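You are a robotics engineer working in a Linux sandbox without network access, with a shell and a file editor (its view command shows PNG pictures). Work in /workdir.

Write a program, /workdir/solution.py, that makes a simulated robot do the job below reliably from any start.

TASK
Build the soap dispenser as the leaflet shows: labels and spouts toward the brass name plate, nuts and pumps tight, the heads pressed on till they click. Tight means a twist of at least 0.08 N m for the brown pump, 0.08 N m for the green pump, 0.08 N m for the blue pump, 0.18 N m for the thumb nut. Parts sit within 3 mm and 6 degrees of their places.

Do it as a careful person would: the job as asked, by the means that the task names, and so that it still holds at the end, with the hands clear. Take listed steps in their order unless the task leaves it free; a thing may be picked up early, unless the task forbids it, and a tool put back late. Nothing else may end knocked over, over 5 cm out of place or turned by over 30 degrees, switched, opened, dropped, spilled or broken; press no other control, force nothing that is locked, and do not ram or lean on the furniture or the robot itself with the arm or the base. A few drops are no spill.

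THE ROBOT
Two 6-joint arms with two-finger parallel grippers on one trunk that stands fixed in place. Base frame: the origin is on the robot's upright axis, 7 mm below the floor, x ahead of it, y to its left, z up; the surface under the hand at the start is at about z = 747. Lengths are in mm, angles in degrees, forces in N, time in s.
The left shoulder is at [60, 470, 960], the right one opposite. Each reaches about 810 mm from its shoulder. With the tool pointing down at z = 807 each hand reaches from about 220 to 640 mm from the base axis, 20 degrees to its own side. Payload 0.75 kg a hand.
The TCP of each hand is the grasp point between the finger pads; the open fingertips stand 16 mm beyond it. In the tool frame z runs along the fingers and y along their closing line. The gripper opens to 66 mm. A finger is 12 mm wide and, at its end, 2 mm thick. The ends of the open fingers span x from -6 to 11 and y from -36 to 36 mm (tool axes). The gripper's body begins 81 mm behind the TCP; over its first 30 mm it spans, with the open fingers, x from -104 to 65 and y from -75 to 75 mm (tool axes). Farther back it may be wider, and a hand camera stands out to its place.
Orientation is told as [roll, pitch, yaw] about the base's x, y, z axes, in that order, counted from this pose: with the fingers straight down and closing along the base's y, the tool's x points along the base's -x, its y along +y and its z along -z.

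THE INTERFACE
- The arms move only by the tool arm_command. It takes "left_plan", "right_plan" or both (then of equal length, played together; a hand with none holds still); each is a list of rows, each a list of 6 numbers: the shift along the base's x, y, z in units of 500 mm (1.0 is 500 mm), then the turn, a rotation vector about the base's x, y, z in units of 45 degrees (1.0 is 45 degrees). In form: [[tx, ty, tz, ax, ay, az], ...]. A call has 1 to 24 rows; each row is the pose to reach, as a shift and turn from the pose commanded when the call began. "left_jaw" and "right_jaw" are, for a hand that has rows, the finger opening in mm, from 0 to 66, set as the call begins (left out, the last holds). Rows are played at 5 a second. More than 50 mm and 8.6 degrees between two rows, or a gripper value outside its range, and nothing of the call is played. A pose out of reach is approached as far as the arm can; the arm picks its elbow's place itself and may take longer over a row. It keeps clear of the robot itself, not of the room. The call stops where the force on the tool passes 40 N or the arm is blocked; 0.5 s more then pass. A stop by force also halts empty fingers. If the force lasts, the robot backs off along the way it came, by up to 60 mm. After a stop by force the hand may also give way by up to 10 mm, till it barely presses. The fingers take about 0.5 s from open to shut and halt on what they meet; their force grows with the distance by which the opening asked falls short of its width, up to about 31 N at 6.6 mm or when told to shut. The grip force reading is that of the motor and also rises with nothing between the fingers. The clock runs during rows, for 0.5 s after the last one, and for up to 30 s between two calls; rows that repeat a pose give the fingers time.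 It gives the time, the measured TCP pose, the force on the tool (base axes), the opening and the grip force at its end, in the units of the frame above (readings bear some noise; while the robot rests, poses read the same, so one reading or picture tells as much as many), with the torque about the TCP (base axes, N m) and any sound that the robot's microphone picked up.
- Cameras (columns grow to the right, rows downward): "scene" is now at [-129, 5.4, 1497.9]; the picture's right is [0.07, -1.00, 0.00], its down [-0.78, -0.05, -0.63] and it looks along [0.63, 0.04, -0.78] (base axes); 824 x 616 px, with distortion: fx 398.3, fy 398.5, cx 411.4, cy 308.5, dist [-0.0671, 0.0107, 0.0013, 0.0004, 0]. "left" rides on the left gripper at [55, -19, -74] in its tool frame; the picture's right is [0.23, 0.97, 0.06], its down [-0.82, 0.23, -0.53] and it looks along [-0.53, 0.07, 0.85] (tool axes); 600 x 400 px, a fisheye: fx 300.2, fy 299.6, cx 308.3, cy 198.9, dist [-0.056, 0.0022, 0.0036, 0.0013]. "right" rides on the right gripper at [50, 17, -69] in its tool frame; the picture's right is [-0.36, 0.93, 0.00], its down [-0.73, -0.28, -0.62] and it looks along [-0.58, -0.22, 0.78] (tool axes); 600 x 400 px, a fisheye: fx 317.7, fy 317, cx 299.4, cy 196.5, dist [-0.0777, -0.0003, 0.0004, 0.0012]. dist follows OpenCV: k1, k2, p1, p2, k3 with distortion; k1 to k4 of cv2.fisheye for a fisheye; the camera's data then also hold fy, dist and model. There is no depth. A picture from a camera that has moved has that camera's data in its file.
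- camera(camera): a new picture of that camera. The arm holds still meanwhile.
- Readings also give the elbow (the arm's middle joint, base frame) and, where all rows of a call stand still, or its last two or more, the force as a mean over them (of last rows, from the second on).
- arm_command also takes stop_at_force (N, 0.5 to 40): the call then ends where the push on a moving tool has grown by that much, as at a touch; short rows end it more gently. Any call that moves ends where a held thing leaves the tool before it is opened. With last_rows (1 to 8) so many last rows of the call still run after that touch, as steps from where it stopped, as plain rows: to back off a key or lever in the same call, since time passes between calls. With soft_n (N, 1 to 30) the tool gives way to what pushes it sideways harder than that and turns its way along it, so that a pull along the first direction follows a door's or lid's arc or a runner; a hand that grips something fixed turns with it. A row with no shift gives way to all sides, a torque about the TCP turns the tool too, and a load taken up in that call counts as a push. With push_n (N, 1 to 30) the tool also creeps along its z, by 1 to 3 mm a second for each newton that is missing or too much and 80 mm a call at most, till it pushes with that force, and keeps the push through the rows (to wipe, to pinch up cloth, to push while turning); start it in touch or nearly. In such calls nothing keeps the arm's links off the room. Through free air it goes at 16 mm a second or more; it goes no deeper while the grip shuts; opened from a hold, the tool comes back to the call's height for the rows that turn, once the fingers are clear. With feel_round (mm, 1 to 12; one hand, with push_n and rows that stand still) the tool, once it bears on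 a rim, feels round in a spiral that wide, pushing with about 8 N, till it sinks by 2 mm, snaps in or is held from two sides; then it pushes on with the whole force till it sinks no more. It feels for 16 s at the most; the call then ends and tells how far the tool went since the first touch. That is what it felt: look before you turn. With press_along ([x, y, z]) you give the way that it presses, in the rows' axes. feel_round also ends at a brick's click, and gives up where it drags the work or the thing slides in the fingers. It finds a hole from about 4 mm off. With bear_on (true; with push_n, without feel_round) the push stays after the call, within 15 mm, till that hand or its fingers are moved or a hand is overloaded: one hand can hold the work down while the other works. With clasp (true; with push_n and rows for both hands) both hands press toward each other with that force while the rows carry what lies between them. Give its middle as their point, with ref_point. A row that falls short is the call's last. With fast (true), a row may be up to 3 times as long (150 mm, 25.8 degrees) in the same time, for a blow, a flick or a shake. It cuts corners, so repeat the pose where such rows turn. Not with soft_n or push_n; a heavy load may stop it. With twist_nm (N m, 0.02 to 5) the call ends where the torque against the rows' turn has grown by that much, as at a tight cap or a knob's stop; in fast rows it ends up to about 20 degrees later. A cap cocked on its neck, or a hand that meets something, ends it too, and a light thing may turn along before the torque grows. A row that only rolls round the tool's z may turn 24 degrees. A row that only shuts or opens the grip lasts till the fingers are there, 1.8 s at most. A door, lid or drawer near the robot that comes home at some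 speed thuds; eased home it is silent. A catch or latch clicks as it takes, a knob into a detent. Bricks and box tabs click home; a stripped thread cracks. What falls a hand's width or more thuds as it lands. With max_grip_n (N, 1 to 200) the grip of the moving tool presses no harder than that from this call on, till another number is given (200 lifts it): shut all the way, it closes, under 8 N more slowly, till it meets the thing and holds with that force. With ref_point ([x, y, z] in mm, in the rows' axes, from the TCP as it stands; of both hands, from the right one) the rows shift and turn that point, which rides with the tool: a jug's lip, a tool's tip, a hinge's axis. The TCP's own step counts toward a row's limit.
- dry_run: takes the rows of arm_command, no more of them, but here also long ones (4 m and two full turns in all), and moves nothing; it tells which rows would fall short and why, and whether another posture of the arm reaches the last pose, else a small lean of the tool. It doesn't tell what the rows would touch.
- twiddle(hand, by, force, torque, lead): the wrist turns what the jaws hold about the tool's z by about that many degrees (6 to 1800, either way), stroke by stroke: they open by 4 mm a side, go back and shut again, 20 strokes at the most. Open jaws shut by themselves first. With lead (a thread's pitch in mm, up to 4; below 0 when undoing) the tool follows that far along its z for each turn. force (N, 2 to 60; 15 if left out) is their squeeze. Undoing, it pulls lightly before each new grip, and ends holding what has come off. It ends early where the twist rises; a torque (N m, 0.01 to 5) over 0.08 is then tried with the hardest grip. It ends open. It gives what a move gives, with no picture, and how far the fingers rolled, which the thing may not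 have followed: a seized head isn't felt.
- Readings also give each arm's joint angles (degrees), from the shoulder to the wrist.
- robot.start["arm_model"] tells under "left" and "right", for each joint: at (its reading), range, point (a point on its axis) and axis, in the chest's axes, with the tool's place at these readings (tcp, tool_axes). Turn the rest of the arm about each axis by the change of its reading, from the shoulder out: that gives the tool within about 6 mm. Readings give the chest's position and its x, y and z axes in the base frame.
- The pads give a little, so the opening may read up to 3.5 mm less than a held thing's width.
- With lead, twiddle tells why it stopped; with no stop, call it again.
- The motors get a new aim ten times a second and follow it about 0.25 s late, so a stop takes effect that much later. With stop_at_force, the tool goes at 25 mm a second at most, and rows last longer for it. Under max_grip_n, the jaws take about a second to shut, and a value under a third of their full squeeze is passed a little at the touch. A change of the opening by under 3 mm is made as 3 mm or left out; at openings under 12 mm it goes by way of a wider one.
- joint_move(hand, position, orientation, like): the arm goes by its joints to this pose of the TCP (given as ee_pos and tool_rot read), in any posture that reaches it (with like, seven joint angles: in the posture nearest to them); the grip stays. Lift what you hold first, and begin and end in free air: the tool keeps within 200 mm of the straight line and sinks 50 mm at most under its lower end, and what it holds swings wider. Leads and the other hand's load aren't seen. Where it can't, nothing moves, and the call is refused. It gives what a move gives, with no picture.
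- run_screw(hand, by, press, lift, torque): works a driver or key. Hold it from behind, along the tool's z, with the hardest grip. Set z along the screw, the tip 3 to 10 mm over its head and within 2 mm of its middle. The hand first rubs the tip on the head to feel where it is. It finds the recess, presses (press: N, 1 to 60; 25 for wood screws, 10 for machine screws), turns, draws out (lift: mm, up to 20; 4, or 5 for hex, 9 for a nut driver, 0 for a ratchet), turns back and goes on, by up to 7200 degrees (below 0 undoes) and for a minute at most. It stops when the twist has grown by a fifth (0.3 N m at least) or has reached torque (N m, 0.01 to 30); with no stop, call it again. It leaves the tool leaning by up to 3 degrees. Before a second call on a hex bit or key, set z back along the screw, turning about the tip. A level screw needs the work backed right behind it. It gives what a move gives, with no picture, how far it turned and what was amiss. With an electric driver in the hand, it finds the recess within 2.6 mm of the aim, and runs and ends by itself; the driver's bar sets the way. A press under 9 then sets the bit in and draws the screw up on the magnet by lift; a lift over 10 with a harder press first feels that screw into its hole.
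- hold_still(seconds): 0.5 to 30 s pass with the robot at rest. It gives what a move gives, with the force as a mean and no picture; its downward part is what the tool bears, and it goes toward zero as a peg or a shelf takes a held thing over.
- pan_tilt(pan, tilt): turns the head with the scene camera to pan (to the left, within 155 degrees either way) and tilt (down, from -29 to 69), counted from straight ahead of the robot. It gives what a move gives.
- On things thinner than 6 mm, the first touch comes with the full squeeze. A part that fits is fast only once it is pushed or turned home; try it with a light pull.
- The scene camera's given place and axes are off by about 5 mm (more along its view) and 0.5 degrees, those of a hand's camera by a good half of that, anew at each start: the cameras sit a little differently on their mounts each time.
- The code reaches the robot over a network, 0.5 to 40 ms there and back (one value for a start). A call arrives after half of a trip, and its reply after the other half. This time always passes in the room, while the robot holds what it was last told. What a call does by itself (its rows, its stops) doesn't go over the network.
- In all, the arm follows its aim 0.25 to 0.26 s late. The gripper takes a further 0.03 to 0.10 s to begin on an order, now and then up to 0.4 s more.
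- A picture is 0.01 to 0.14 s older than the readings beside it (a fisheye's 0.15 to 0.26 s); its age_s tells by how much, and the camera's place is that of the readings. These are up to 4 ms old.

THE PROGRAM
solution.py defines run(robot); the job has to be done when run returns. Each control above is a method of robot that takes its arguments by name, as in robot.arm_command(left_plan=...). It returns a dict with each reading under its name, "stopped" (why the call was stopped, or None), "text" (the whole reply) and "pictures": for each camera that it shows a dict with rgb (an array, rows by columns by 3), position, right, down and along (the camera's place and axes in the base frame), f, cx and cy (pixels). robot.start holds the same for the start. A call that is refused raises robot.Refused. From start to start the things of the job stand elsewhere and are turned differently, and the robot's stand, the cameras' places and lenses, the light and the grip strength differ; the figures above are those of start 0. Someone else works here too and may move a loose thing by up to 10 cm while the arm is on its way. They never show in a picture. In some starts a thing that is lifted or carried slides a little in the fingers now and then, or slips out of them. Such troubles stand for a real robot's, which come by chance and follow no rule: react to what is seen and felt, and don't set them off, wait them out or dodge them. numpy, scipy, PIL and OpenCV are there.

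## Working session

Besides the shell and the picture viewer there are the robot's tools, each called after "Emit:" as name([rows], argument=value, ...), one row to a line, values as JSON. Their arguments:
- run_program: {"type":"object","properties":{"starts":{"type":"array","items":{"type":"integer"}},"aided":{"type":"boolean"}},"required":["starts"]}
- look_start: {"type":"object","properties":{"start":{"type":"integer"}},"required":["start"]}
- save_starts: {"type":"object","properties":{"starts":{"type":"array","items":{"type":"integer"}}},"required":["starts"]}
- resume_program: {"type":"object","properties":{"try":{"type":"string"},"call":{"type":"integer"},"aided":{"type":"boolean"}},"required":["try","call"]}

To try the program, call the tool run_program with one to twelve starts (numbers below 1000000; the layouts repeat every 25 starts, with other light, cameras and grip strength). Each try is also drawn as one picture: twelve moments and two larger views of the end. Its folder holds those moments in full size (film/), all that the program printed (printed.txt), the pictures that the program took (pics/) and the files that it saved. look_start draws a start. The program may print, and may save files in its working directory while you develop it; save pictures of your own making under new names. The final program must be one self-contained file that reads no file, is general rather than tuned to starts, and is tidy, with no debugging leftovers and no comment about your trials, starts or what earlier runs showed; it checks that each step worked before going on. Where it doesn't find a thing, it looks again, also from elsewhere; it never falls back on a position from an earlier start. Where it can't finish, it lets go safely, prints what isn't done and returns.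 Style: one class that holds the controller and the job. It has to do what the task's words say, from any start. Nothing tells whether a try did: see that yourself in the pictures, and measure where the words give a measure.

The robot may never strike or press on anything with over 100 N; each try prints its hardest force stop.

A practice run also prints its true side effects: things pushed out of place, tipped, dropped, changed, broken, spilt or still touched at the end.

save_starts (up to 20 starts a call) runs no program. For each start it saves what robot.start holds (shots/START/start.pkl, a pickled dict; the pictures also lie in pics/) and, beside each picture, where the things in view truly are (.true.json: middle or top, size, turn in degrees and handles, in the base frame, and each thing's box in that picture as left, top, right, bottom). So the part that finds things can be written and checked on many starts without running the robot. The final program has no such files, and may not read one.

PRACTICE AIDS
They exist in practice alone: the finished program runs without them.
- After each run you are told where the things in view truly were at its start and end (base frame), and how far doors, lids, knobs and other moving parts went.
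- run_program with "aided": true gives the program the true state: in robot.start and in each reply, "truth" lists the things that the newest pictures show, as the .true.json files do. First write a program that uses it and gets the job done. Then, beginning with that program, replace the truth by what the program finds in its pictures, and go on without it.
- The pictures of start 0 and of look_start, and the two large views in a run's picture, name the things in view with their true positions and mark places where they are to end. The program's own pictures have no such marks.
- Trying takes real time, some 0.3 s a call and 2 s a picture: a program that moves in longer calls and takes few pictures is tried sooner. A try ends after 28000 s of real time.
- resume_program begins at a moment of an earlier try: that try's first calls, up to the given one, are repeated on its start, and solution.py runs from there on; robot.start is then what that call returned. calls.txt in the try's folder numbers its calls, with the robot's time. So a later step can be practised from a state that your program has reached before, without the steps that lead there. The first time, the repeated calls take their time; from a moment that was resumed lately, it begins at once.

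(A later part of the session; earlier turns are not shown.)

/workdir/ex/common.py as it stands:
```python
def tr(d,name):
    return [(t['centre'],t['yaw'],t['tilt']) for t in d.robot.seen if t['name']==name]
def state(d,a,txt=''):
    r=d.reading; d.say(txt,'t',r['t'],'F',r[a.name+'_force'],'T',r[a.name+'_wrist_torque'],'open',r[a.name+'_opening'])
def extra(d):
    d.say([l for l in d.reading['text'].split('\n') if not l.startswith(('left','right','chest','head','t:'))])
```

View /workdir/v/a.png

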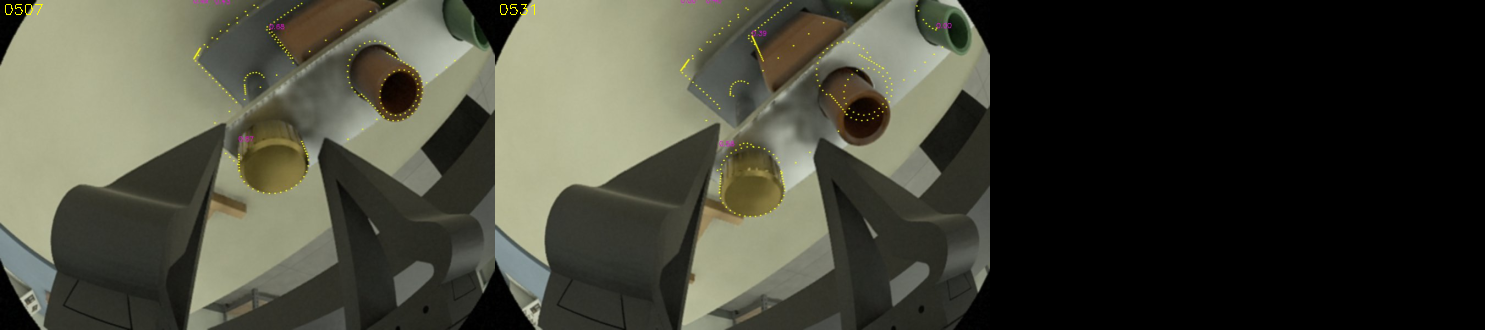

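```bash
cd /workdir; ls; wc -l src/*; cat /tmp/a.txt /tmp/b.txt | tail -40; cat build.sh mk.sh
```

```text
__pycache__
build.sh
cams.py
crop.py
dev
dry.sh
e
ex
lg
lq
main.py
mk.sh
mont.py
pics
pt
runs
shots
show.sh
sm
solution.py
src
start0
tab.py
v
   173 src/10_geometry.py
   218 src/20_shapes.py
   333 src/30_vision.py
   110 src/40_hand.py
   152 src/50_state.py
   219 src/55_seeing.py
   164 src/60_moving.py
    99 src/65_finding.py
   274 src/70_handling.py
   413 src/80_job.py
  2155 total
035_start0 [] [ 2.56 -1.35 -3.39] rB:[-2.4   1.53  0.06 90.34] 
035_start1 [] [-0.55  1.6  -3.04]  rH:0.65
036_start18 [] [ 2.46  0.37 -3.88] lf:[ 4.    0.44  1.56 -0.09] bP:0.61 gH:0.63 2N:0.64
036_start19 [] [ 0.4   0.92 -2.71]  gH:0.64
#!/bin/bash
cd /workdir && cat src/[0-9]*.py > main.py
#!/bin/bash
# mk.sh experiment.py [checkpoint.pkl]
cd /workdir && ./build.sh && { sed '/^def run(robot):/,$d' main.py; cat dev/wrap.py; echo "RESUME = '$2'"; cat ex/common.py $1; } > solution.py && python -m py_compile solution.py
[ -n "$2" ] && python -c "import pickle;print('call',pickle.load(open('$2','rb'))[0])"
true
```

```bash
cd /workdir; cat src/80_job.py
```

```text
    # Bringing the base within reach. The hands have to come straight down on it.

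    def stretch(self, poses):
        """The longest span from shoulder to wrist that the work takes, for each pose of the base."""
        wrists = carry(poses, np.r_[grid(POCKETS, [0], [230]), grid(POSTS, [0], [190])] + Z * HAND)
        return np.min([length(wrists - arm.root.pose[:3, 3]) for arm in self.arms], 0).max(-1)

    def dragged(self, handle, step):
        """The poses that the base trails through when a point on its long axis is pulled."""
        track = [self.base.pose @ shift(X * handle)]
        for _ in range(6):
            swerve = np.cross(track[-1][:3, 0] * handle, step) / (handle ** 2 + GYRATION ** 2)
            track.append(nudge(track[-1], np.r_[step, np.degrees(swerve)] / 6))
        return track @ shift(-X * handle)

    def in_way(self, thing, track):
        gaps = clearance(FINISHED, carry(invert(track), hull(thing, thing.pose)[:, :3])).min(-1)
        return gaps.min() < min(16, gaps[0] - 3)

    def hindrance(self, thing, solids):
        """The cost of taking a thing past these solids and the room's own."""
        return self.access(thing, np.r_[self.obstacles(*self.things[1:]), solids])

    def stuck(self):
        """The parts that can't be cleared away while the base stands where it does."""
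        return [self.bar] + [part for part in self.loose_parts()
                             if self.hindrance(part, self.solids(self.base, 3)) > 9]

    def choose_drag(self):
        """The easiest drag of the base to where it leaves room for everything else."""
        drags = grid(range(-300, 301, 15), range(-300, 301, 15), [0], (0, *POSTS))
        fixed, stuck = self.obstacles(self.base, *self.loose_parts())[1:], self.stuck()
        corners, top, best = hull(self.base, ROOM)[:, :3], self.table_edge(), Record(cost=np.inf)
        wanted = [thing for thing in stuck if self.hindrance(thing, self.deck) < 15]
        for *step, handle in drags[np.argsort(length(drags[:, :3]))]:
            track = self.dragged(handle, step)
            stretch, points = self.stretch(track[-1]), carry(track, corners)
            cost = any(step) + length(step) / 100 + max(stretch - 575, 0) / 12
            if cost >= best.cost or stretch > (588 if any(step) else 594):
                continue
            room = clearance(fixed, points).min(-1)
            overhang = np.mean(clearance(top, points) > CELL / 2, -1)
            if (room.min() < min(14, room[0] - 3) or overhang[-1] > max(overhang[0], 0.25)
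                    or any(self.in_way(thing, track) for thing in stuck + [self.stand])):
                continue
            cost += any(step) * (3 * np.exp(-room[-1] / 20) + 6 * overhang[-1])
            cost += sum(self.in_way(part, track) for part in self.loose_parts())
            if cost < best.cost:
                cost += sum(min(self.onward(part, part.pose[None], track[-1]).min(), 8) * weight
                            for part, weight in zip(self.parts, (0.08, 0.08, 0.08, 0.5)))
            if cost < best.cost and all(self.hindrance(thing, placed(FINISHED, track[-1], 3)) < 15
                                        for thing in wanted):
                best = Record(handle=handle, step=np.array(step), track=track, cost=cost)
        if best.cost == np.inf:
            raise RuntimeError("there is no place within reach for the base")
        return best

    def clear_way(self, track):
        """Moves the parts that the base would run into, or that it or the stand would wall in."""
        walls = np.r_[placed(FINISHED, self.site, 3), placed(self.stand.shape.solids, self.home, 3)]
        self.reserved = [placed(FINISHED, pose) for pose in track] + [placed(FINISHED, self.site, 15)]
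        for part in without(self.loose_parts(), self.stuck()):
            if self.in_way(part, track) or self.hindrance(part, walls) > 5:
                self.set_aside(part)
        self.restore_stand()

    def slide(self, drag):
        """Drags the base, which is too heavy to lift, a stretch toward its site."""
        base, step = self.base, drag.step / np.ceil(length(drag.step) / 100)
        goal = self.dragged(drag.handle, step)[-1]
        grips = [grip for grip in base.grips if abs(grip.pose[0, 3] - drag.handle) < 55]
        move = self.plan(base, goal[None], grips)
        if not move:
            blocker = self.blocker(altered(base, grips=grips), ())
            if not blocker:
                raise RuntimeError("no hand gets at the base")
            return self.set_aside(blocker, base)
        arm, aim = move.arm, goal @ invert(self.grasp(base, move))
        start = self.tool(arm)
        for force in range(5, 22, 4):
            if gap(aim, self.tool(arm))[:3] @ unit(step) > 4:
                self.play(arm, self.line(arm, aim, 5) + give(arm.joints, force * unit(step)))
        self.push(arm, arm.joints, 0)
        base.pose = self.dragged(drag.handle, gap(self.tool(arm), start)[:3] * (1, 1, 0))[-1]
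        self.loosen(base, (4, 4, 0, 0, 0, 3))
        base.trust = 0
        arm.haven = self.tool(arm)[:3, 3] + move.way_out.shifts[-1]
        self.let_go(arm)

    def place_base(self):
        for _ in range(10):
            self.read_mark(self.base)
            drag = self.choose_drag()
            self.site = drag.track[-1]
            self.note("site", drag.handle, drag.step, drag.cost, self.stretch(self.base.pose))
            self.clear_way(drag.track)
            if not drag.step.any():
                return
            self.slide(drag)
        raise RuntimeError("the base doesn't come within reach")

    # Mounting a part

    def target(self, thing, height=0):
        """The pose this high over a part's seat, in line with the part that carries it."""
        seat = thing.seat.copy()
        if thing.support:
            level = seat[2, 3] - thing.support.seat[2, 3]
            seat[:2, 3] = carry(thing.support.pose, Z * level)[:2]
        return self.base.pose @ shift(Z * height) @ seat

    def miss(self, thing, tip=ROOM):
        return gap(self.pose(thing) @ tip, self.target(thing) @ tip)

    def fetch(self, thing):
        """Brings a part over its seat, by way of other spots if no single grip can do that."""
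        for _ in range(5):
            if not self.read_mark(self.base):
                raise LookupError("the name plate can't be made out")
            sure = self.read_mark(thing)
            self.site = self.base.pose
            move = sure and self.plan_mount(thing)
            if move:
                arm, thing.seat = move.arm, invert(self.site) @ move.goal
                self.pick(thing, move)
                over = self.holding(arm, self.target(thing, thing.fitting.rise))
                self.check_hold(arm)
                self.travel(arm, self.solve(arm, over))
                self.confirm(arm, self.base, self.site)
                return arm
            self.set_aside(thing)
        raise RuntimeError(f"no grip brings the {thing.name} to its place")

    def check_hold(self, arm):
        thing = arm.load
        stray = gap(invert(thing.pose) @ shift(11 * Z), arm.grip.pose @ shift(11 * Z))
        if length(stray * (1, 1, 0.6, 0.5, 0.5, 0.2)) > thing.fitting.slip or not thing.trust:
            self.note("stray", stray)
            raise RuntimeError(f"the {thing.name} has slid in the fingers")

    def line_up(self, arm, gate, offset):
        """Brings the load down to a gate in shrinking steps, looking after each one."""
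        def goal(height):
            return self.holding(arm, shift(offset) @ self.target(thing, gate.entry + height))
        thing = arm.load
        if self.miss(thing)[2] > gate.entry + 20:
            self.settle(arm, goal(20), 3, 10)
        for _ in range(9):
            self.look(arm)
            self.check_hold(arm)
            *sideways, height = self.miss(thing, gate.tip)[:3] - offset - Z * gate.entry
            self.note("line", np.r_[sideways, height], self.miss(thing)[3:])
            if height < -3 or (height < 5.5 and length(sideways) < gate.tolerance):
                return
            if height < 4:
                self.trim(arm, goal(height), thing.pose @ gate.tip)
            else:
                self.glide(arm, goal(max(0.55 * height, 2.5)), 3)

    def lower(self, arm, height, offset=0 * Z):
        goal = self.holding(arm, shift(offset) @ self.target(arm.load, height))
        return self.play(arm, self.line(arm, goal, 2))

    def sink(self, arm, gate, offset):
        """Lowers the load into a gate, and tells whether it went in.

        A head is pressed as hard as the grip allows. A nut's thread may seize it with a jerk.
        """
        thing = arm.load
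        stopped = self.lower(arm, gate.entry - gate.depth, offset)
        if thing.kind == "head" and self.press(arm, thing, 24) or thing.kind == "nut" and stopped:
            return True
        self.look(arm)
        miss = self.miss(thing, gate.tip)
        self.note("sunk", miss, self.reading[f"{arm.name}_force"])
        if gate.depth < 5 and length(miss[:2]) < 1.6:
            return miss[2] < gate.entry + 2
        return miss[2] < gate.entry - 3 and length(miss[:2]) < 3 + 2 * gate.tolerance

    def press(self, arm, thing, limit):
        """Pushes a head down ever harder, and tells whether it clicked."""
        clicks, joints = self.clicks, arm.joints
        for force in range(12, limit + 1, 4):
            self.push(arm, joints, force)
            self.note("push", force, self.reading[f"{arm.name}_force"], self.tool(arm)[:3, 3])
            if self.clicks > clicks:
                thing.fast = True
                break
        self.push(arm, arm.joints, 0)
        return thing.fast

    def draw_back(self, arm, gate):
        """Lifts the load out of a gate, and tells whether it came. A caught nut or head doesn't."""
        before = self.tool(arm)
        self.play(arm, self.line(arm, shift(8 * Z) @ before, 3))
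        self.note("pulled", gap(self.tool(arm), before), self.reading[f"{arm.name}_force"])
        if gate.depth < 5 and gap(self.tool(arm), before)[2] < 3:
            self.push(arm, arm.joints, 0)
            return False
        self.glide(arm, self.holding(arm, self.target(arm.load, gate.entry + 15)), 4)
        return True

    def mount(self, thing):
        arm = self.fetch(thing)
        for gate in thing.fitting.gates:
            for attempt in range(6):
                offset = self.random.normal(0, 0.8 * (attempt > 1), 3) * (1, 1, 0)
                self.line_up(arm, gate, offset)
                if self.sink(arm, gate, offset) or not self.draw_back(arm, gate):
                    break
            else:
                raise RuntimeError(f"the {thing.name} won't go in")
        if gate.depth > 5:
            self.lower(arm, thing.fitting.rest)
        self.leave(arm)

    def leave(self, arm):
        """Lets go of a part in its place."""
        rest = invert(self.base.pose) @ self.target(arm.load, arm.load.fitting.rest)
        self.loosen(self.base, JOLT)
        self.release(arm, rest, (1, 1, 1, 0.5, 0.5, 5), self.base)

    # Fastening a part

    def over(self, arm, thing, level):
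        """The tool pose, at its present roll, with the pads on a part's axis at this level."""
        axis = self.target(thing) @ shift(Z * (level + 11))
        axis[:2, 3] = carry(self.pose(thing), 8 * Z)[:2]
        return axis @ turn(Z, heading((invert(axis) @ self.tool(arm))[:3, 1]) - 90) @ DOWN

    def come_over(self, thing, jaw):
        """Brings the handier arm upright over a mounted part."""
        tool = self.target(thing, 75) @ DOWN
        postures = [np.r_[self.solve(arm, tool)[:5], 0] for arm in self.arms]
        choice = np.argmin(strain(np.array(postures)) + [arm.parked / 2 for arm in self.arms])
        arm, joints = self.arms[choice], postures[choice]
        arm.grip, joints[5] = thing.grips[0], arm.joints[5]
        self.travel(arm, joints, jaw)
        self.confirm(arm, thing, self.pose(thing))
        return arm

    def twist(self, arm):
        return -np.dot(self.reading[f"{arm.name}_wrist_torque"], self.read_tool(arm.name)[:3, 2])

    def torque_up(self, arm, torque):
        """Turns on in small steps, and tells whether the twist has passed the torque."""
        twists = []
        for _ in range(12):
            self.roll(arm, arm.joints[5] + arm.lag[5] + 1.5, 2)
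            twists.append(self.twist(arm))
            if len(twists) > 1 and np.mean(twists[-2:]) > torque + 0.11:
                break
        self.note("twists", (1000 * np.array(twists)).astype(int), arm.joints[5])
        return np.mean(twists[-2:]) > torque + 0.06

    def tighten(self, thing):
        """Screws a nut or pump down stroke by stroke, till it is tight."""
        fitting, arm = thing.fitting, self.come_over(thing, thing.grips[0].jaw)
        height = np.clip(self.miss(thing)[2], 0, fitting.rest)
        self.settle(arm, self.over(arm, thing, height + 28), 2)
        for _ in range(int(1.5 * fitting.rest / fitting.pitch) + 3):
            self.roll(arm, -STROKE)
            self.confirm(arm, thing, self.pose(thing))
            height = np.clip(self.miss(thing)[2], 0, fitting.rest)
            self.settle(arm, self.over(arm, thing, height + 8.5), 1, 4)
            self.shut(arm, thing)
            self.push(arm, arm.joints, 4)
            start = arm.joints[5]
            stopped = self.roll(arm, STROKE, 14, fitting.pitch, twist_nm=0.1)
            self.note("stroke", height, arm.joints[5], stopped, self.miss(thing), self.opening(arm))
            sunk = min(height, fitting.pitch * (arm.joints[5] - start) / 360)
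            thing.pose = shift(-Z * sunk) @ thing.pose
            self.loosen(thing, (0.3, 0.3, 0.6 * fitting.pitch, 0, 0, 0))
            self.loosen(self.base, JOLT)
            if thing.support:
                self.loosen(thing.support, (0.4, 0.4, 0, 0, 0, 2))
            thing.fast = stopped and self.torque_up(arm, fitting.torque)
            if thing.fast:
                return self.let_go(arm)
            self.jaw(arm, arm.grip.jaw)
        raise RuntimeError(f"the {thing.name} doesn't come tight")

    def press_home(self, thing):
        """Presses a stiff head on with the shut fingertips."""
        arm = self.come_over(thing, 30)
        for level in (55, 45):
            self.settle(arm, self.over(arm, thing, level) @ shift(-3.6 * X), 1, 5)
            self.look(arm)
        self.jaw(arm, 6)
        self.play(arm, self.line(arm, self.over(arm, thing, 30) @ shift(-3.6 * X), 2))
        clicked = self.press(arm, thing, 40)
        self.loosen(thing, (0.5, 0.5, 8, 1, 1, 2))
        self.retreat(arm)
        self.let_go(arm)
        if not clicked:
            raise RuntimeError(f"the {thing.name} didn't click")

    def straighten(self, thing):
        """Turns a head on its stem till the spout points toward the name plate."""
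        arm = self.come_over(thing, thing.grips[0].jaw)
        askew = heading((invert(self.pose(thing)) @ self.tool(arm))[:3, 1])
        self.roll(arm, (arm.joints[5] + askew + 90) % 180 - 90)
        for level in (45, 30):
            self.settle(arm, self.over(arm, thing, level), 2)
            self.confirm(arm, thing, self.pose(thing))
        self.settle(arm, self.over(arm, thing, 9), 1, 4)
        self.shut(arm, thing)
        start = arm.joints[5]
        self.roll(arm, np.clip(start + self.miss(thing)[5], -STROKE, STROKE), 5)
        thing.pose = thing.pose @ turn(Z, start - arm.joints[5])
        self.loosen(thing, self.freedom(thing))
        self.let_go(arm)

    def present(self, thing):
        """Whether a mounted part is still there. One that didn't show is looked at anew."""
        fits = [thing.fit]
        while len(fits) < 5 and thing.fit <= GOOD_FIT:
            self.examine(thing)
            fits.append(thing.fit)
        thing.trust = max(thing.trust, *fits) if max(fits) > POOR_FIT + 0.1 else 0
        return thing.trust > 0

    def seated(self, thing):
        distance, angle = departure(thing, self.pose(thing), self.target(thing, 1))
        self.note("seated", thing, self.miss(thing), int(100 * thing.fit), int(100 * thing.trust))
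        return distance < 3 + thing.fast and angle < 6

    def install(self, thing):
        if self.stretch(self.base.pose) > 599:
            self.place_base()
        if thing.mounted and not self.present(thing):
            self.lose(thing)
        if not thing.mounted or (thing.kind in ("bottle", "bar") and not self.seated(thing)):
            self.mount(thing)
        if thing.fitting.pitch and not thing.fast:
            self.tighten(thing)
        elif thing.kind == "head" and not thing.fast:
            self.press_home(thing)
        for _ in range(3):
            if thing.kind == "head" and self.present(thing) and abs(self.miss(thing)[5]) > 3:
                self.straighten(thing)
        thing.done = self.present(thing) and self.seated(thing)
        if not thing.done:
            self.loosen(thing, 2 * self.freedom(thing))
            self.examine(thing)
            thing.done = self.present(thing) and self.seated(thing)
        if not thing.done and not (thing.fast and thing.trust):
            raise RuntimeError(f"the {thing.name} doesn't sit in its place")

    # The job

    def lose(self, thing):
        """Takes a thing to have fallen, and to lie somewhere below where it was."""
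        place = shift(self.pose(thing)[:3, 3] * (1, 1, 0))
        self.assume(thing, self.table.pose @ place @ thing.rests[0], (30, 30, 1, 1, 1, 15),
                    under=self.table)
        thing.trust, thing.upset, thing.fast = 0, 1, False
        thing.votes[:] = 0

    def engaged(self, thing):
        """Whether a part in the hand is down on its seat, where a thread may have caught it."""
        miss = self.miss(thing)
        return thing.fitting and length(miss[:2]) < 4 and miss[2] < thing.fitting.rest + 3

    def recover(self):
        """Gets the hands free and clear after a mishap."""
        for arm in self.arms:
            if arm.grip and (arm.load or not arm.parked):
                thing = arm.load
                self.push(arm, arm.joints, 0)
                if thing and self.opening(arm) < 4.5:
                    self.lose(thing)
                    arm.load = None
                elif thing and self.engaged(thing):
                    self.leave(arm)
                if not arm.load:
                    self.jaw(arm, arm.grip.jaw)
                self.retreat(arm)
                self.look(arm)
                if arm.load:
                    self.set_aside(arm.load)

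    def attempt(self, step, *arguments):
        """Does a step, starting it afresh after a mishap, and tells whether it worked."""
        for self.mishaps in range(9):
            try:
                if self.mishaps:
                    self.recover()
                step(*arguments)
                return True
            except (RuntimeError, LookupError, ValueError, self.robot.Refused) as trouble:
                print(f"Trouble: {trouble}")
                self.note("trouble")
        return False

    def build(self):
        if (self.home is not None or self.attempt(self.survey)) and (
                any(part.mounted for part in self.parts) or self.attempt(self.place_base)):
            for part in self.parts:
                if part.done:
                    continue
                self.note("begin", part)
                if not self.attempt(self.install, part):
                    break
        for step in (self.recover, self.restore_stand, self.overview):
            self.attempt(step)
        missing = [part.name for part in self.parts if not part.done]
        print("Not done: " + ", ".join(missing) if missing else "The dispenser is built.")


def run(robot):
    Dispenser(robot).build()
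```

```bash
cd /workdir; cat src/40_hand.py src/50_state.py src/55_seeing.py
```

```text
# The hand as balls (centre and radius) for collisions, and the ways to grip each part

FINGER_BALLS = np.array([(x, 1.2 + 0.27 * depth, 16 - depth, 1.9 + 0.19 * depth)
                         for depth in (2, 6, 11, 18, 26, 36)
                         for x in (-2 - 0.15 * depth, 3, 8.5)]
                        + [(x, 19, z, 16) for x in (-12, 14) for z in (-40, -60)])
PALM_BALLS = np.array([(x, y, -96, 21) for x in (-15, 6) for y in range(-60, 61, 20)]
                      + [(52, y, -80, 22) for y in (-18, 0, 18)]
                      + [(x, y, -114, 31) for x in (-55, -98) for y in (-9, 9)]
                      + [(0, 0, z, 46) for z in (-130, -165, -200)])
TILTS, ROUND = np.arange(-153, 154, 9), np.arange(0, 360, 10)
STEEP, UPRIGHT = TILTS[abs(TILTS) < 60], TILTS[abs(TILTS) < 40]


def hand_balls(opening):
    balls = FINGER_BALLS + (0, opening / 2, 0, 0)
    return np.r_[balls, balls * (1, -1, 1, 1), PALM_BALLS]


def hull(thing, pose):
    """Balls on the edges of a thing at this pose."""
    points = carry(pose, thinned(thing.shape, 60).edges[:, :3])
    return np.c_[points, np.full(len(points), 3)]


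def clearance(solids, points):
    """The distance of each point from the nearest solid."""
    flat = np.c_[points.reshape(-1, 3), np.ones(points.size // 3)].T.astype(np.float32)
    planes = np.swapaxes(solids, 0, 1).astype(np.float32)
    return reduce(np.maximum, (side @ flat for side in planes)).min(0).reshape(points.shape[:-1])


def strain(joints):
    """How awkward a posture is; endless beyond the joints' limits."""
    nearness = np.exp(np.minimum(np.maximum(LOWEST - joints, joints - HIGHEST), 0) / 7)
    cost = nearness.sum(-1) + (joints[..., 3] / 100) ** 2 + (joints[..., 5] / 400) ** 2
    return np.where(headroom(joints) < 0, np.inf, cost)


def grips(width, yaws, tilts, z, x=(0,), y=(0,), cost=0, leans=(0,), play=14, final=False):
    """Tool poses that pinch a thing at these places. Only final grips are used to mount it."""
    table = grid(x, y, z, yaws, leans, tilts)
    poses = (shift(table[:, :3]) @ turn(Z, table[:, 3]) @ turn(X, table[:, 4])
             @ turn(Y, table[:, 5]) @ DOWN @ shift((-3.5 * any(tilts), 0, -11)))
    return [Record(pose=pose, width=width, jaw=min(width + play, 66), final=final,
                   cost=cost + (row[2] != z[0]) / 4) for pose, row in zip(poses, table)]


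def across(limit, middle=0):
    """The yaws within a limit of the middle one, or of its opposite."""
    return ROUND[abs((ROUND - middle + 90) % 180 - 90) <= limit]


GRIPS = dict(
    stand=grips(48, across(0), STEEP, [104])
    + grips(11, across(0, 90), STEEP, [50, 40], (-89, 89), (-17, 17), 1),
    base=grips(12, across(0, 90), STEEP, [28], (-31, 31), (-6, 6))
    + grips(14, across(0), STEEP, [28], (-6, 6), (-32, 32)) + grips(14, ROUND, STEEP, [66], POSTS),
    bottle=grips(46, across(0), UPRIGHT, [77], final=True)
    + grips(46, ROUND[::9], TILTS, [77]) + grips(21, ROUND, STEEP, [110]),
    bar=grips(40, across(0), UPRIGHT, [2.5, 6], final=True)
    + grips(40, across(0), UPRIGHT[::2], [4], (0, -20, 20), cost=3, leans=(-12, -6, 6, 12),
            play=8, final=True)
    + grips(40, across(0), STEEP, [6], (0, -30, 30)),
    nut=grips(26, ROUND, UPRIGHT, [8], final=True) + grips(26, ROUND, TILTS, [8, 11]),
    pump=grips(32, across(20), (-70, -60, -50, -40, 40, 50, 60, 70), [9], final=True)
    + grips(32, across(20), TILTS, [9]) + grips(8, across(40), TILTS, [31], cost=3),
    head=grips(25, across(30, 90), UPRIGHT, [9], final=True)
    + grips(25, across(50, 90), TILTS, [10, 13]))


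# How each thing can rest, the usual way first, and the turns that only its mark gives away
RESTS = dict(stand=turn(X, (0, 101)), bottle=turn(Y, (0, 90)), pump=turn(Y, [90]),
             nut=turn(Y, (0, 90)), head=turn(Y, (0, 90, 90, 180)) @ turn(Z, (0, 14, 166, 0)))
TWINS = dict(base=turn(Z, (0, 180)), bottle=turn(Z, ROUND[::9]))


def grounded(body, poses):
    """The poses raised or lowered till the body just touches the ground."""
    return shift(-Z * carry(poses, body.skin[:, :3]).min(-2)) @ poses


def departure(thing, pose, other):
    """The distance and the angle between two poses of a thing. A round one's spin is no matter."""
    step = gap(invert(other) @ pose, ROOM)
    return length(step[:3]), slant(other[:3, :3].T @ pose[:3, 2]) if thing.round else length(step[3:])


def fitting(gates, rise, yaws, rest, slip, depth=6.5, pitch=0, torque=0):
    """How a part goes in.

    It comes down from its rise and is let go at its rest, both counted from its seat. On the
    way it passes gates, each given by the height at which it meets a rim, the sideways
    tolerance there, and the level of the part's point that has to be on the axis. It is sunk
    into each by the depth. The slip is how far the part may have strayed from its grip.
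    """
    return Record(gates=[Record(entry=entry, tolerance=tolerance, tip=shift(Z * tip), depth=depth)
                         for entry, tolerance, tip in gates],
                  rise=rise, spins=turn(Z, yaws), rest=rest, slip=slip, pitch=pitch, torque=torque)


FITTINGS = dict(
    bottle=fitting([(23.5, 0.8, 0)], 135, [0], 0, 12),
    bar=fitting([(26.5, 0.8, 0), (14.5, 0.7, 0)], 50, [0, 180], 0, 12),
    nut=fitting([(8.5, 0.7, 0)], 50, ROUND[::3], 6.8, 4.5, 4.5, pitch=1, torque=0.18),
    pump=fitting([(112, 2.5, -98), (28, 1.2, -14), (14, 1, 0)], 135, ROUND, 6, 10,
                 pitch=3, torque=0.08),
    head=fitting([(10.5, 0.6, 0)], 55, [0], 0, 5, 4))


COLOURS = dict(brown=BROWN, green=GREEN, blue=BLUE)
SLACK = np.array([0.8, 0.8, 0.8, 0.15, 0.15, 0.15])
JOLT = np.array([0.5, 0.5, 0, 0, 0, 0.2])
CELL, STROKE, GYRATION = 15, 158, 81
SURE, GOOD_FIT, POOR_FIT = 0.6, 0.5, 0.3


class Dispenser:
    """The controller and the job."""

    def __init__(self, robot):
        self.robot, self.reading = robot, robot.start
        self.random = np.random.default_rng(0)
        self.covariance, self.frames, self.things = np.zeros((0, 0)), [], []
        self.table = self.add_frame(shift(Z * 741), (0, 0, 10, 0, 0, 0))
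        self.scene = self.add_frame(ROOM, (5, 5, 8, 0.5, 0.5, 0.5), tint=None)
        self.arms = [self.add_arm(name) for name in ("left", "right")]
        self.deck_top, self.deck_contrast = self.arms[0].shoulder[2, 3] - 127, None
        self.deck = placed(DECK, shift(Z * self.deck_top))
        self.fixtures = np.concatenate([self.deck] + [
            placed(rod(0, -130, 20, 95, BLACK).solids, arm.shoulder) for arm in self.arms])
        self.cells = grid(range(185, 800, CELL), range(-690, 640, CELL), [0])
        self.unseen, self.bare = np.ones(len(self.cells)), np.zeros(len(self.cells))
        self.ceiling, self.reserved, self.clicks, self.mishaps = 210, [], 0, 0
        self.site, self.home, self.displaced = None, None, False
        self.leaflet = self.add_thing("leaflet", make_leaflet(), PALE)
        self.base = self.add_thing("base", make_base(), SLATE)
        self.stand = self.add_thing("pump stand", make_stand(), WOOD)
        self.bar = self.add_thing("lock bar", make_bar(), PALE, [(0, 0, 107.5)])
        self.bottles, self.pumps, self.heads = (
            [self.add_thing(f"{colour} {kind}", make(paint), paint, [(x, 0, level)])
             for (colour, paint), x in zip(COLOURS.items(), POCKETS)]
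            for kind, make, level in (("bottle", make_bottle, 12), ("pump", make_pump, 120),
                                      ("head", make_head, 146)))
        self.nuts = [self.add_thing(f"{name} nut", make_nut(), BRASS, grid(POSTS, [0], [113.5]))
                     for name in ("first", "second")]
        self.parts = self.bottles + [self.bar] + self.nuts + self.pumps + self.heads
        for bottle, pump, head in zip(self.bottles, self.pumps, self.heads):
            pump.support, head.support = bottle, pump

    # What is known, and how well

    def add_slot(self, sigma):
        slot = len(self.covariance) + np.arange(6)
        self.covariance = np.pad(self.covariance, (0, 6))
        self.covariance[slot, slot] = np.square(sigma)
        return slot

    def add_frame(self, pose, sigma, **more):
        self.frames.append(Record(pose=pose, slot=self.add_slot(sigma), **more))
        return self.frames[-1]

    def add_arm(self, name):
        shoulder = shift(np.add(self.reading["chest position"],
                                self.reading["arm_model"][name]["point"][1]))
        view = make_view(self.reading["pictures"][name])
        mount = invert(self.read_tool(name)) @ view.pose
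        arm = Record(name=name, shoulder=shoulder, lag=np.zeros(6), load=None, parked=False,
                     grip=None, haven=None, view=view, stiction=np.ones(6), bias=np.zeros(6),
                     slot=self.add_slot((1, 0.7, 0.8, 2.5, 2.5, 2.5)),
                     root=self.add_frame(shoulder, (5, 5, 2.5, 0.3, 0.3, 0)),
                     slack=self.add_frame(ROOM, SLACK),
                     camera=self.add_frame(mount, (2.5, 2.5, 3, 0.35, 0.35, 0.35), tint=None))
        arm.joints = inverse(invert(shoulder) @ self.read_tool(name))
        arm.fingers = self.add_frame(ROOM, np.zeros(6), name=name, kind="fingers", paint=BLACK,
                                     hand=arm, mounted=False)
        return arm

    def add_thing(self, name, body, paint, places=()):
        kind = name.split()[-1]
        twins = TWINS.get(kind, ROOM[None])
        self.things.append(self.add_frame(
            ROOM, np.zeros(6), name=name, kind=kind, shape=body, paint=paint, places=places,
            rests=grounded(body, RESTS.get(kind, ROOM[None])), twins=twins,
            votes=np.zeros(len(twins)), round=kind in ("nut", "pump"), grips=GRIPS.get(kind),
            fitting=FITTINGS.get(kind), support=None, seat=shift(-100 * Z), found=False, upset=0, hand=None,
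            mounted=False, fast=False, done=False, fit=0, trust=0))
        return self.things[-1]

    def read_tool(self, name):
        pose = shift(self.reading[f"{name}_ee_pos"])
        angles = self.reading[f"{name}_tool_rot"]
        pose[:3, :3] = Rotation.from_euler("xyz", angles, degrees=True).as_matrix()
        return pose @ DOWN

    def opening(self, arm):
        return self.reading[f"{arm.name}_opening"]

    def tool(self, arm):
        """Where the tool truly is."""
        return arm.root.pose @ forward(arm.joints + arm.bias)[2] @ arm.slack.pose

    def parent(self, thing):
        """The frame that holds a thing's pose: a tool, the base or the room."""
        return self.tool(thing.hand) if thing.hand else self.base.pose if thing.mounted else ROOM

    def pose(self, thing):
        return self.parent(thing) @ thing.pose

    def solids(self, thing, grow=0.0):
        return placed(thing.shape.solids, self.pose(thing), grow)

    def known(self):
        return [thing for thing in self.things if thing.found]

    def loosen(self, frame, sigma):
        """Adds doubt about a frame: along each of its axes, or along each of some steps."""
        steps = sigma if np.ndim(sigma) == 2 else np.diag(sigma)
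        self.covariance[np.ix_(frame.slot, frame.slot)] += steps.T @ steps

    def freedom(self, thing):
        """The steps that a thing may well have made unseen, within what holds it."""
        if thing.hand:
            spin = np.r_[0, 0, 0, thing.pose[:3, 2]] * 10 * (thing.kind == "head")
            return np.r_[np.diag([4, 0, 4, 0, 6, 0]), [spin]] * (thing.kind != "fingers")
        if thing.mounted:
            return np.diag([0.5, 0.5, 1, 0, 0, 8 if thing.kind == "head" else 2 * (not thing.round)])
        tipped = 3 * bool(thing.upset)
        return np.diag([2.5, 2.5, tipped, tipped, tipped, 3])

    def assume(self, thing, pose, sigma, hand=None, under=None):
        """Starts the estimate of a thing afresh: in a hand, on the table or on the base."""
        thing.pose, thing.hand, thing.found, thing.mounted = pose, hand, True, under is self.base
        link = np.eye(len(self.covariance))
        link[thing.slot] = 0
        if under is self.table:
            link[np.ix_(thing.slot, under.slot)] = leverage(ROOM, under.pose, pose[:3, 3])
        self.covariance = link @ self.covariance @ link.T
        self.loosen(thing, sigma)

    def correct(self, step):
        for frame in self.frames:
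            frame.pose = nudge(frame.pose, step[frame.slot])
        for arm in self.arms:
            arm.bias = arm.bias + step[arm.slot]

    def call(self, control, **arguments):
        """Runs a control. An arm's small unmodelled errors change as it travels."""
        self.reading = getattr(self.robot, control)(**arguments)
        self.clicks += any(word in str(self.reading.get("heard")) for word in ("snap", "click"))
        for arm in self.arms:
            joints = inverse(invert(arm.shoulder) @ self.read_tool(arm.name))
            kept = np.exp(-length(joints - arm.joints) / 60 - 0.03)
            arm.joints, slot = joints, arm.slack.slot
            arm.slack.pose = nudge(ROOM, gap(arm.slack.pose, ROOM) * kept)
            self.covariance[slot] *= kept
            self.covariance[:, slot] *= kept
            self.loosen(arm.slack, SLACK * np.sqrt(1 - kept ** 2))
        return self.reading

    # Seeing

    def snap(self, arm):
        """A new picture from an arm's camera, or from the scene camera if there is no arm."""
        name = arm.name if arm else "scene"
        view = make_view(self.robot.camera(camera=name)["pictures"][name])
        view.arm, view.given = arm, view.pose
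        self.aim(view)
        self.screen(view)
        camera = arm.camera if arm else self.scene
        spots = grid(range(230, 720, 14), range(-520, 520, 14), [self.table.pose[2, 3]])
        spots = spots[inside(view, project(view, spots))]
        spots = spots[~hidden(self.screens(view), view.pose[:3, 3], spots)]
        if len(spots) > 40 or camera.tint is None:
            tint = tints(sample(view.image, project(view, spots)))
            camera.tint = np.median(tint[tint[:, 2] >= np.percentile(tint[:, 2], 40)], 0)
        if not arm:
            spots = grid(range(-50, 150, 14), range(-250, 250, 14), [self.deck_top])
            tint = tints(sample(view.image, project(view, spots)))
            self.deck_contrast = np.median(tint, 0) - camera.tint
        appraise(view, camera.tint, self.deck_contrast)
        return view

    def aim(self, view):
        arm = view.arm
        view.pose = self.tool(arm) @ arm.camera.pose if arm else view.given @ self.scene.pose

    def screen(self, view):
        for arm in self.arms:
            arm.fingers.shape = join(*[moved(body, shift(Y * side * self.opening(arm) / 2))
                                       for side, body in FINGERS.items()])
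        view.solids = {thing.name: self.solids(thing, 0.7)
                       for thing in self.known() + [arm.fingers for arm in self.arms]}
        view.solids["deck"] = self.deck

    def screens(self, view, thing=None):
        return np.concatenate([solids for name, solids in view.solids.items()
                               if not thing or name != thing.name])

    def sensitivity(self, view, thing):
        """The step of a thing against the camera, for each error in the estimate."""
        matrix, arm, pivot = np.zeros((6, len(self.covariance))), view.arm, self.pose(thing)[:3, 3]
        matrix[:, thing.slot] = leverage(self.parent(thing), thing.pose, pivot)
        if thing.mounted:
            matrix[:, self.base.slot] = leverage(ROOM, self.base.pose, pivot)
        if not arm:
            matrix[:, self.scene.slot] = -leverage(view.given, self.scene.pose, pivot)
            return matrix
        tool = self.tool(arm)
        matrix[:, arm.camera.slot] = -leverage(tool, arm.camera.pose, pivot)
        if not thing.hand:
            joints = arm.joints + arm.bias
            lever = leverage(arm.root.pose, forward(joints)[2], pivot)
            matrix[:, arm.slot] = -lever @ jacobian(joints)
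            matrix[:, arm.root.slot] = -leverage(ROOM, arm.root.pose, pivot)
            matrix[:, arm.slack.slot] = -leverage(tool, arm.slack.pose, pivot)
        return matrix

    def look(self, arm=None):
        """Takes a picture, follows the known things in it and seeks those that are missing."""
        view = self.snap(arm)
        if arm and not arm.load and self.opening(arm) > 15:
            self.follow(view, arm.fingers)
        sizes = {}
        for thing in self.known():
            thing.fit = 0
            if thing.hand in (None, arm):
                part = visible(view, thing.shape, self.pose(thing), self.screens(view, thing))
                sizes[thing.name] = extent(view, part, self.pose(thing))
        for thing in sorted(self.known(), key=lambda thing: -sizes.get(thing.name, 0)):
            if sizes.get(thing.name, 0) > 8:
                self.judge(view, thing, self.follow(view, thing))
        for thing in self.things:
            for leaning in range(max(thing.upset, 1)):
                if not thing.hand and not thing.mounted and thing.trust < SURE:
                    self.seek(view, thing, leaning)
        cells = carry(self.table.pose, self.cells)
        quality = sight(view, self.screens(view), cells, Z)
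        self.unseen *= 1 - 0.9 * quality
        self.bare += quality * sample(view.paints[TABLE], project(view, cells))
        self.note("look", view)
        return view

    def follow(self, view, thing):
        """Fits a thing near where it is expected. A good fit goes into the estimate."""
        pose, screens = self.pose(thing), self.screens(view, thing)
        matrix, held = self.sensitivity(view, thing), bool(view.arm) and thing is view.arm.load
        doubt = matrix @ self.covariance @ matrix.T + 0.4 ** 2 * np.eye(6)
        sighting = fit_edges(view, thing.shape, pose, pose, doubt, screens)
        scale = view.focal[0] / length(pose[:3, 3] - view.pose[:3, 3])
        blur = np.sqrt(np.trace(doubt[:3, :3]))
        if len(sighting.part.edges) and (sighting.fit < 0.65 or blur * scale > 6):
            play = matrix[:, thing.slot] @ self.freedom(thing).T
            doubt += play @ play.T + 0.7 ** 2 * np.eye(6)
            jitter, part = np.linalg.cholesky(doubt).T, thinned(sighting.part, 120)
            seeds = nudge(pose, self.random.normal(0, 1.2, (400, 6)) @ jitter)
            best = climb(lambda poses: likeness(view, part, thing.paint, poses), seeds,
                         jitter / 2, self.random)
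            other = fit_edges(view, thing.shape, best, pose, doubt, screens)
            if other.fit > sighting.fit + (0.025 if held else 0.05):
                sighting = other
        sighting.fit *= sighting.share > 0.2 or length(gap(sighting.pose, pose)) < 4
        sighting.fit **= 0.55 if held else 1  # a load is out of focus and in the shade
        if sighting.fit > GOOD_FIT:
            if not held or self.changed(view, sighting):
                self.absorb(view, thing, sighting)
        elif (blur > 11 or scale < 0.5 or grazing(view, pose[:3, 3])
              or colouring(view, sighting.part, pose, BLACK) > -0.5):
            sighting.share = 0
        return sighting

    def changed(self, view, sighting):
        """Whether a hand's load shows in a new place. The same sight twice tells nothing more."""
        arm, edges = view.arm, sighting.part.edges
        if arm.sighted is not None:
            _, pixels, normals, weights = trace(view, edges, sighting.pose)
            offsets = np.sum((pixels - trace(view, edges, view.pose @ arm.sighted)[1]) * normals, -1)
            if np.average(offsets ** 2, weights=weights) < 1.9 ** 2:
                return False
            self.note("slid", arm.load, np.average(offsets ** 2, weights=weights) ** 0.5)
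            self.loosen(arm.load, self.freedom(arm.load) / 2)
        arm.sighted = invert(view.pose) @ sighting.pose
        return True

    def absorb(self, view, thing, sighting):
        """The filter's update. A thing that is far from where it should be has been moved,
        if it can move that way; otherwise the sighting counts less."""
        weights, force = edge_pull(view, sighting.part.edges, sighting.pose, 1)
        relative, offset = invert(view.pose) @ sighting.pose, np.zeros(len(self.covariance))
        for stage in range(6):
            matrix = self.sensitivity(view, thing)
            miss = gap(view.pose @ relative, self.pose(thing)) + matrix @ offset
            doubt = matrix @ self.covariance @ matrix.T
            damping = np.linalg.inv(np.eye(6) + weights @ doubt)
            pull = damping @ (force + weights @ miss)
            surprise = pull @ doubt @ pull / 20
            if surprise > 1 and stage == 0:
                self.note("jump", thing, sighting.pose, pull @ doubt @ pull, *miss)
                own = np.linalg.solve(matrix[:, thing.slot], miss[:, None])
                ways = self.freedom(thing) / np.maximum(length(self.freedom(thing)), 1)[:, None]
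                self.loosen(thing, (0.5 + 2 * abs(unit(ways) @ own)) * ways)
            elif surprise > 1 and stage < 3 and thing.paint != BLACK:
                self.note("odd", thing, int(20 * surprise))
                weights, force = weights / (2 * surprise), force / (2 * surprise)
            else:
                step = self.covariance @ matrix.T @ pull
                self.correct(step - offset)
                self.aim(view)
                offset = step
        link = matrix @ self.covariance
        self.covariance -= link.T @ (damping @ weights + weights @ damping.T) / 2 @ link
        self.screen(view)

    def judge(self, view, thing, sighting):
        """Notes how well a thing suits the picture, and which way its mark faces."""
        thing.fit = sighting.fit
        if sighting.fit <= GOOD_FIT and sighting.share > 0.6:
            thing.trust *= 0 if sighting.fit < POOR_FIT else 0.8 if thing.trust < SURE else 1
        if sighting.fit > GOOD_FIT:
            thing.trust = max(thing.trust, sighting.worth)
            thing.votes += [marking(view, thing.shape, thing.paint, self.pose(thing) @ twin,
                                    self.screens(view, thing)) for twin in thing.twins]
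            best = thing.votes.argmax()
            thing.pose, thing.votes = thing.pose @ thing.twins[best], np.roll(thing.votes, -best)

    def stances(self, thing, leaning):
        """Poses in which to look for a thing: its usual one, or any after an upset."""
        rests = thing.rests if thing.upset else thing.rests[:1]
        if leaning:
            rests = turn(self.random.normal(0, 22, (300, 3))) @ self.random.choice(rests, 300)
            rests = shift(110 * Z * self.random.random((300, 1)) ** 6) @ grounded(thing.shape, rests)
        elif thing is self.bar:
            rests = shift(np.outer((14, 0)[:1 + thing.upset], Z))
        return self.table.pose @ rests

    def seek(self, view, thing, leaning):
        """Searches the picture for a thing, flat on the table or leaning on something."""
        others = [other for other in without(self.known(), [thing]) if other.trust]
        blanked = blank(view, [(other.shape, self.pose(other), other.paint) for other in others
                               if other.paint in (thing.paint, *PAINTS[thing.paint][2])])
        screens = np.concatenate([self.deck] + [view.solids[other.name] for other in others])
        taken = np.concatenate([self.deck] + [self.solids(other, -1) for other in others
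                                              if other.trust > SURE])
        middle = thing.shape.skin[thing.shape.skin[:, 7] == thing.paint, :3].mean(0)
        size = length(thing.shape.skin[:, :3] - middle).mean()
        jitter = np.diag(np.repeat([2 + size / 10, min(500 / size, 30)], 3)
                         * (1, 1, leaning, leaning / 2, leaning / 2, 1))
        doubt = np.diag((5, 5, 6, 6, 6, 5) if thing.upset else (5, 5, 3, 1, 1, 5)) ** 2
        coarse, best = moved(thinned(thing.shape, 130), shift(-middle)), None
        yaws = (-120, -60) if thing is self.leaflet else (0, 360)
        seeds = guesses(blanked, thing, self.stances(thing, leaning), yaws, screens,
                        self.random) @ shift(middle)
        for _ in range(6 if thing.upset else 3):
            if len(seeds) < 20 or (best and best.fit > 0.7 + 0.1 * thing.upset):
                break
            pose = climb(lambda poses: likeness(blanked, coarse, thing.paint, poses)
                         * in_area(thing, poses[..., :3, 3]), seeds, jitter, self.random)
            seeds = seeds[(length(seeds[:, :3, 3] - pose[:3, 3]) > 20 + size)
                          | (seeds[:, :3, 2] @ pose[:3, 2] < (0.7 if thing.upset else -1))]
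            overlap = np.mean(clearance(taken, carry(pose, coarse.skin[:, :3])) < 0)
            pose = pose @ shift(-middle)
            sighting = fit_edges(blanked, thing.shape, pose, pose, doubt, self.screens(view, thing))
            sighting.worth *= 1 - 0.1 * leaning - 0.05 * (pose[2, 2] < thing.rests[0, 2, 2] - 0.5)
            self.note("seek", thing, pose, sighting.fit, sighting.share, sighting.worth, overlap,
                      slant(pose[:3, 2]) / 100)
            if (sighting.fit * min(0.5 + sighting.share, 1) > GOOD_FIT + 0.05 * leaning
                    and sighting.share > 0.4 and overlap < 0.1
                    and sighting.worth > (best.worth if best else 0)):
                best, start = sighting, pose
        if best and best.worth > thing.trust + 0.04:
            tipped = 8 if leaning else 2 if thing.upset else 0.25
            self.assume(thing, start, (30, 30, tipped, tipped, tipped, 15), under=self.table)
            thing.votes[:] = 0
            self.absorb(view, thing, best)
            self.judge(view, thing, best)

    def note(self, *what):
        pass
```

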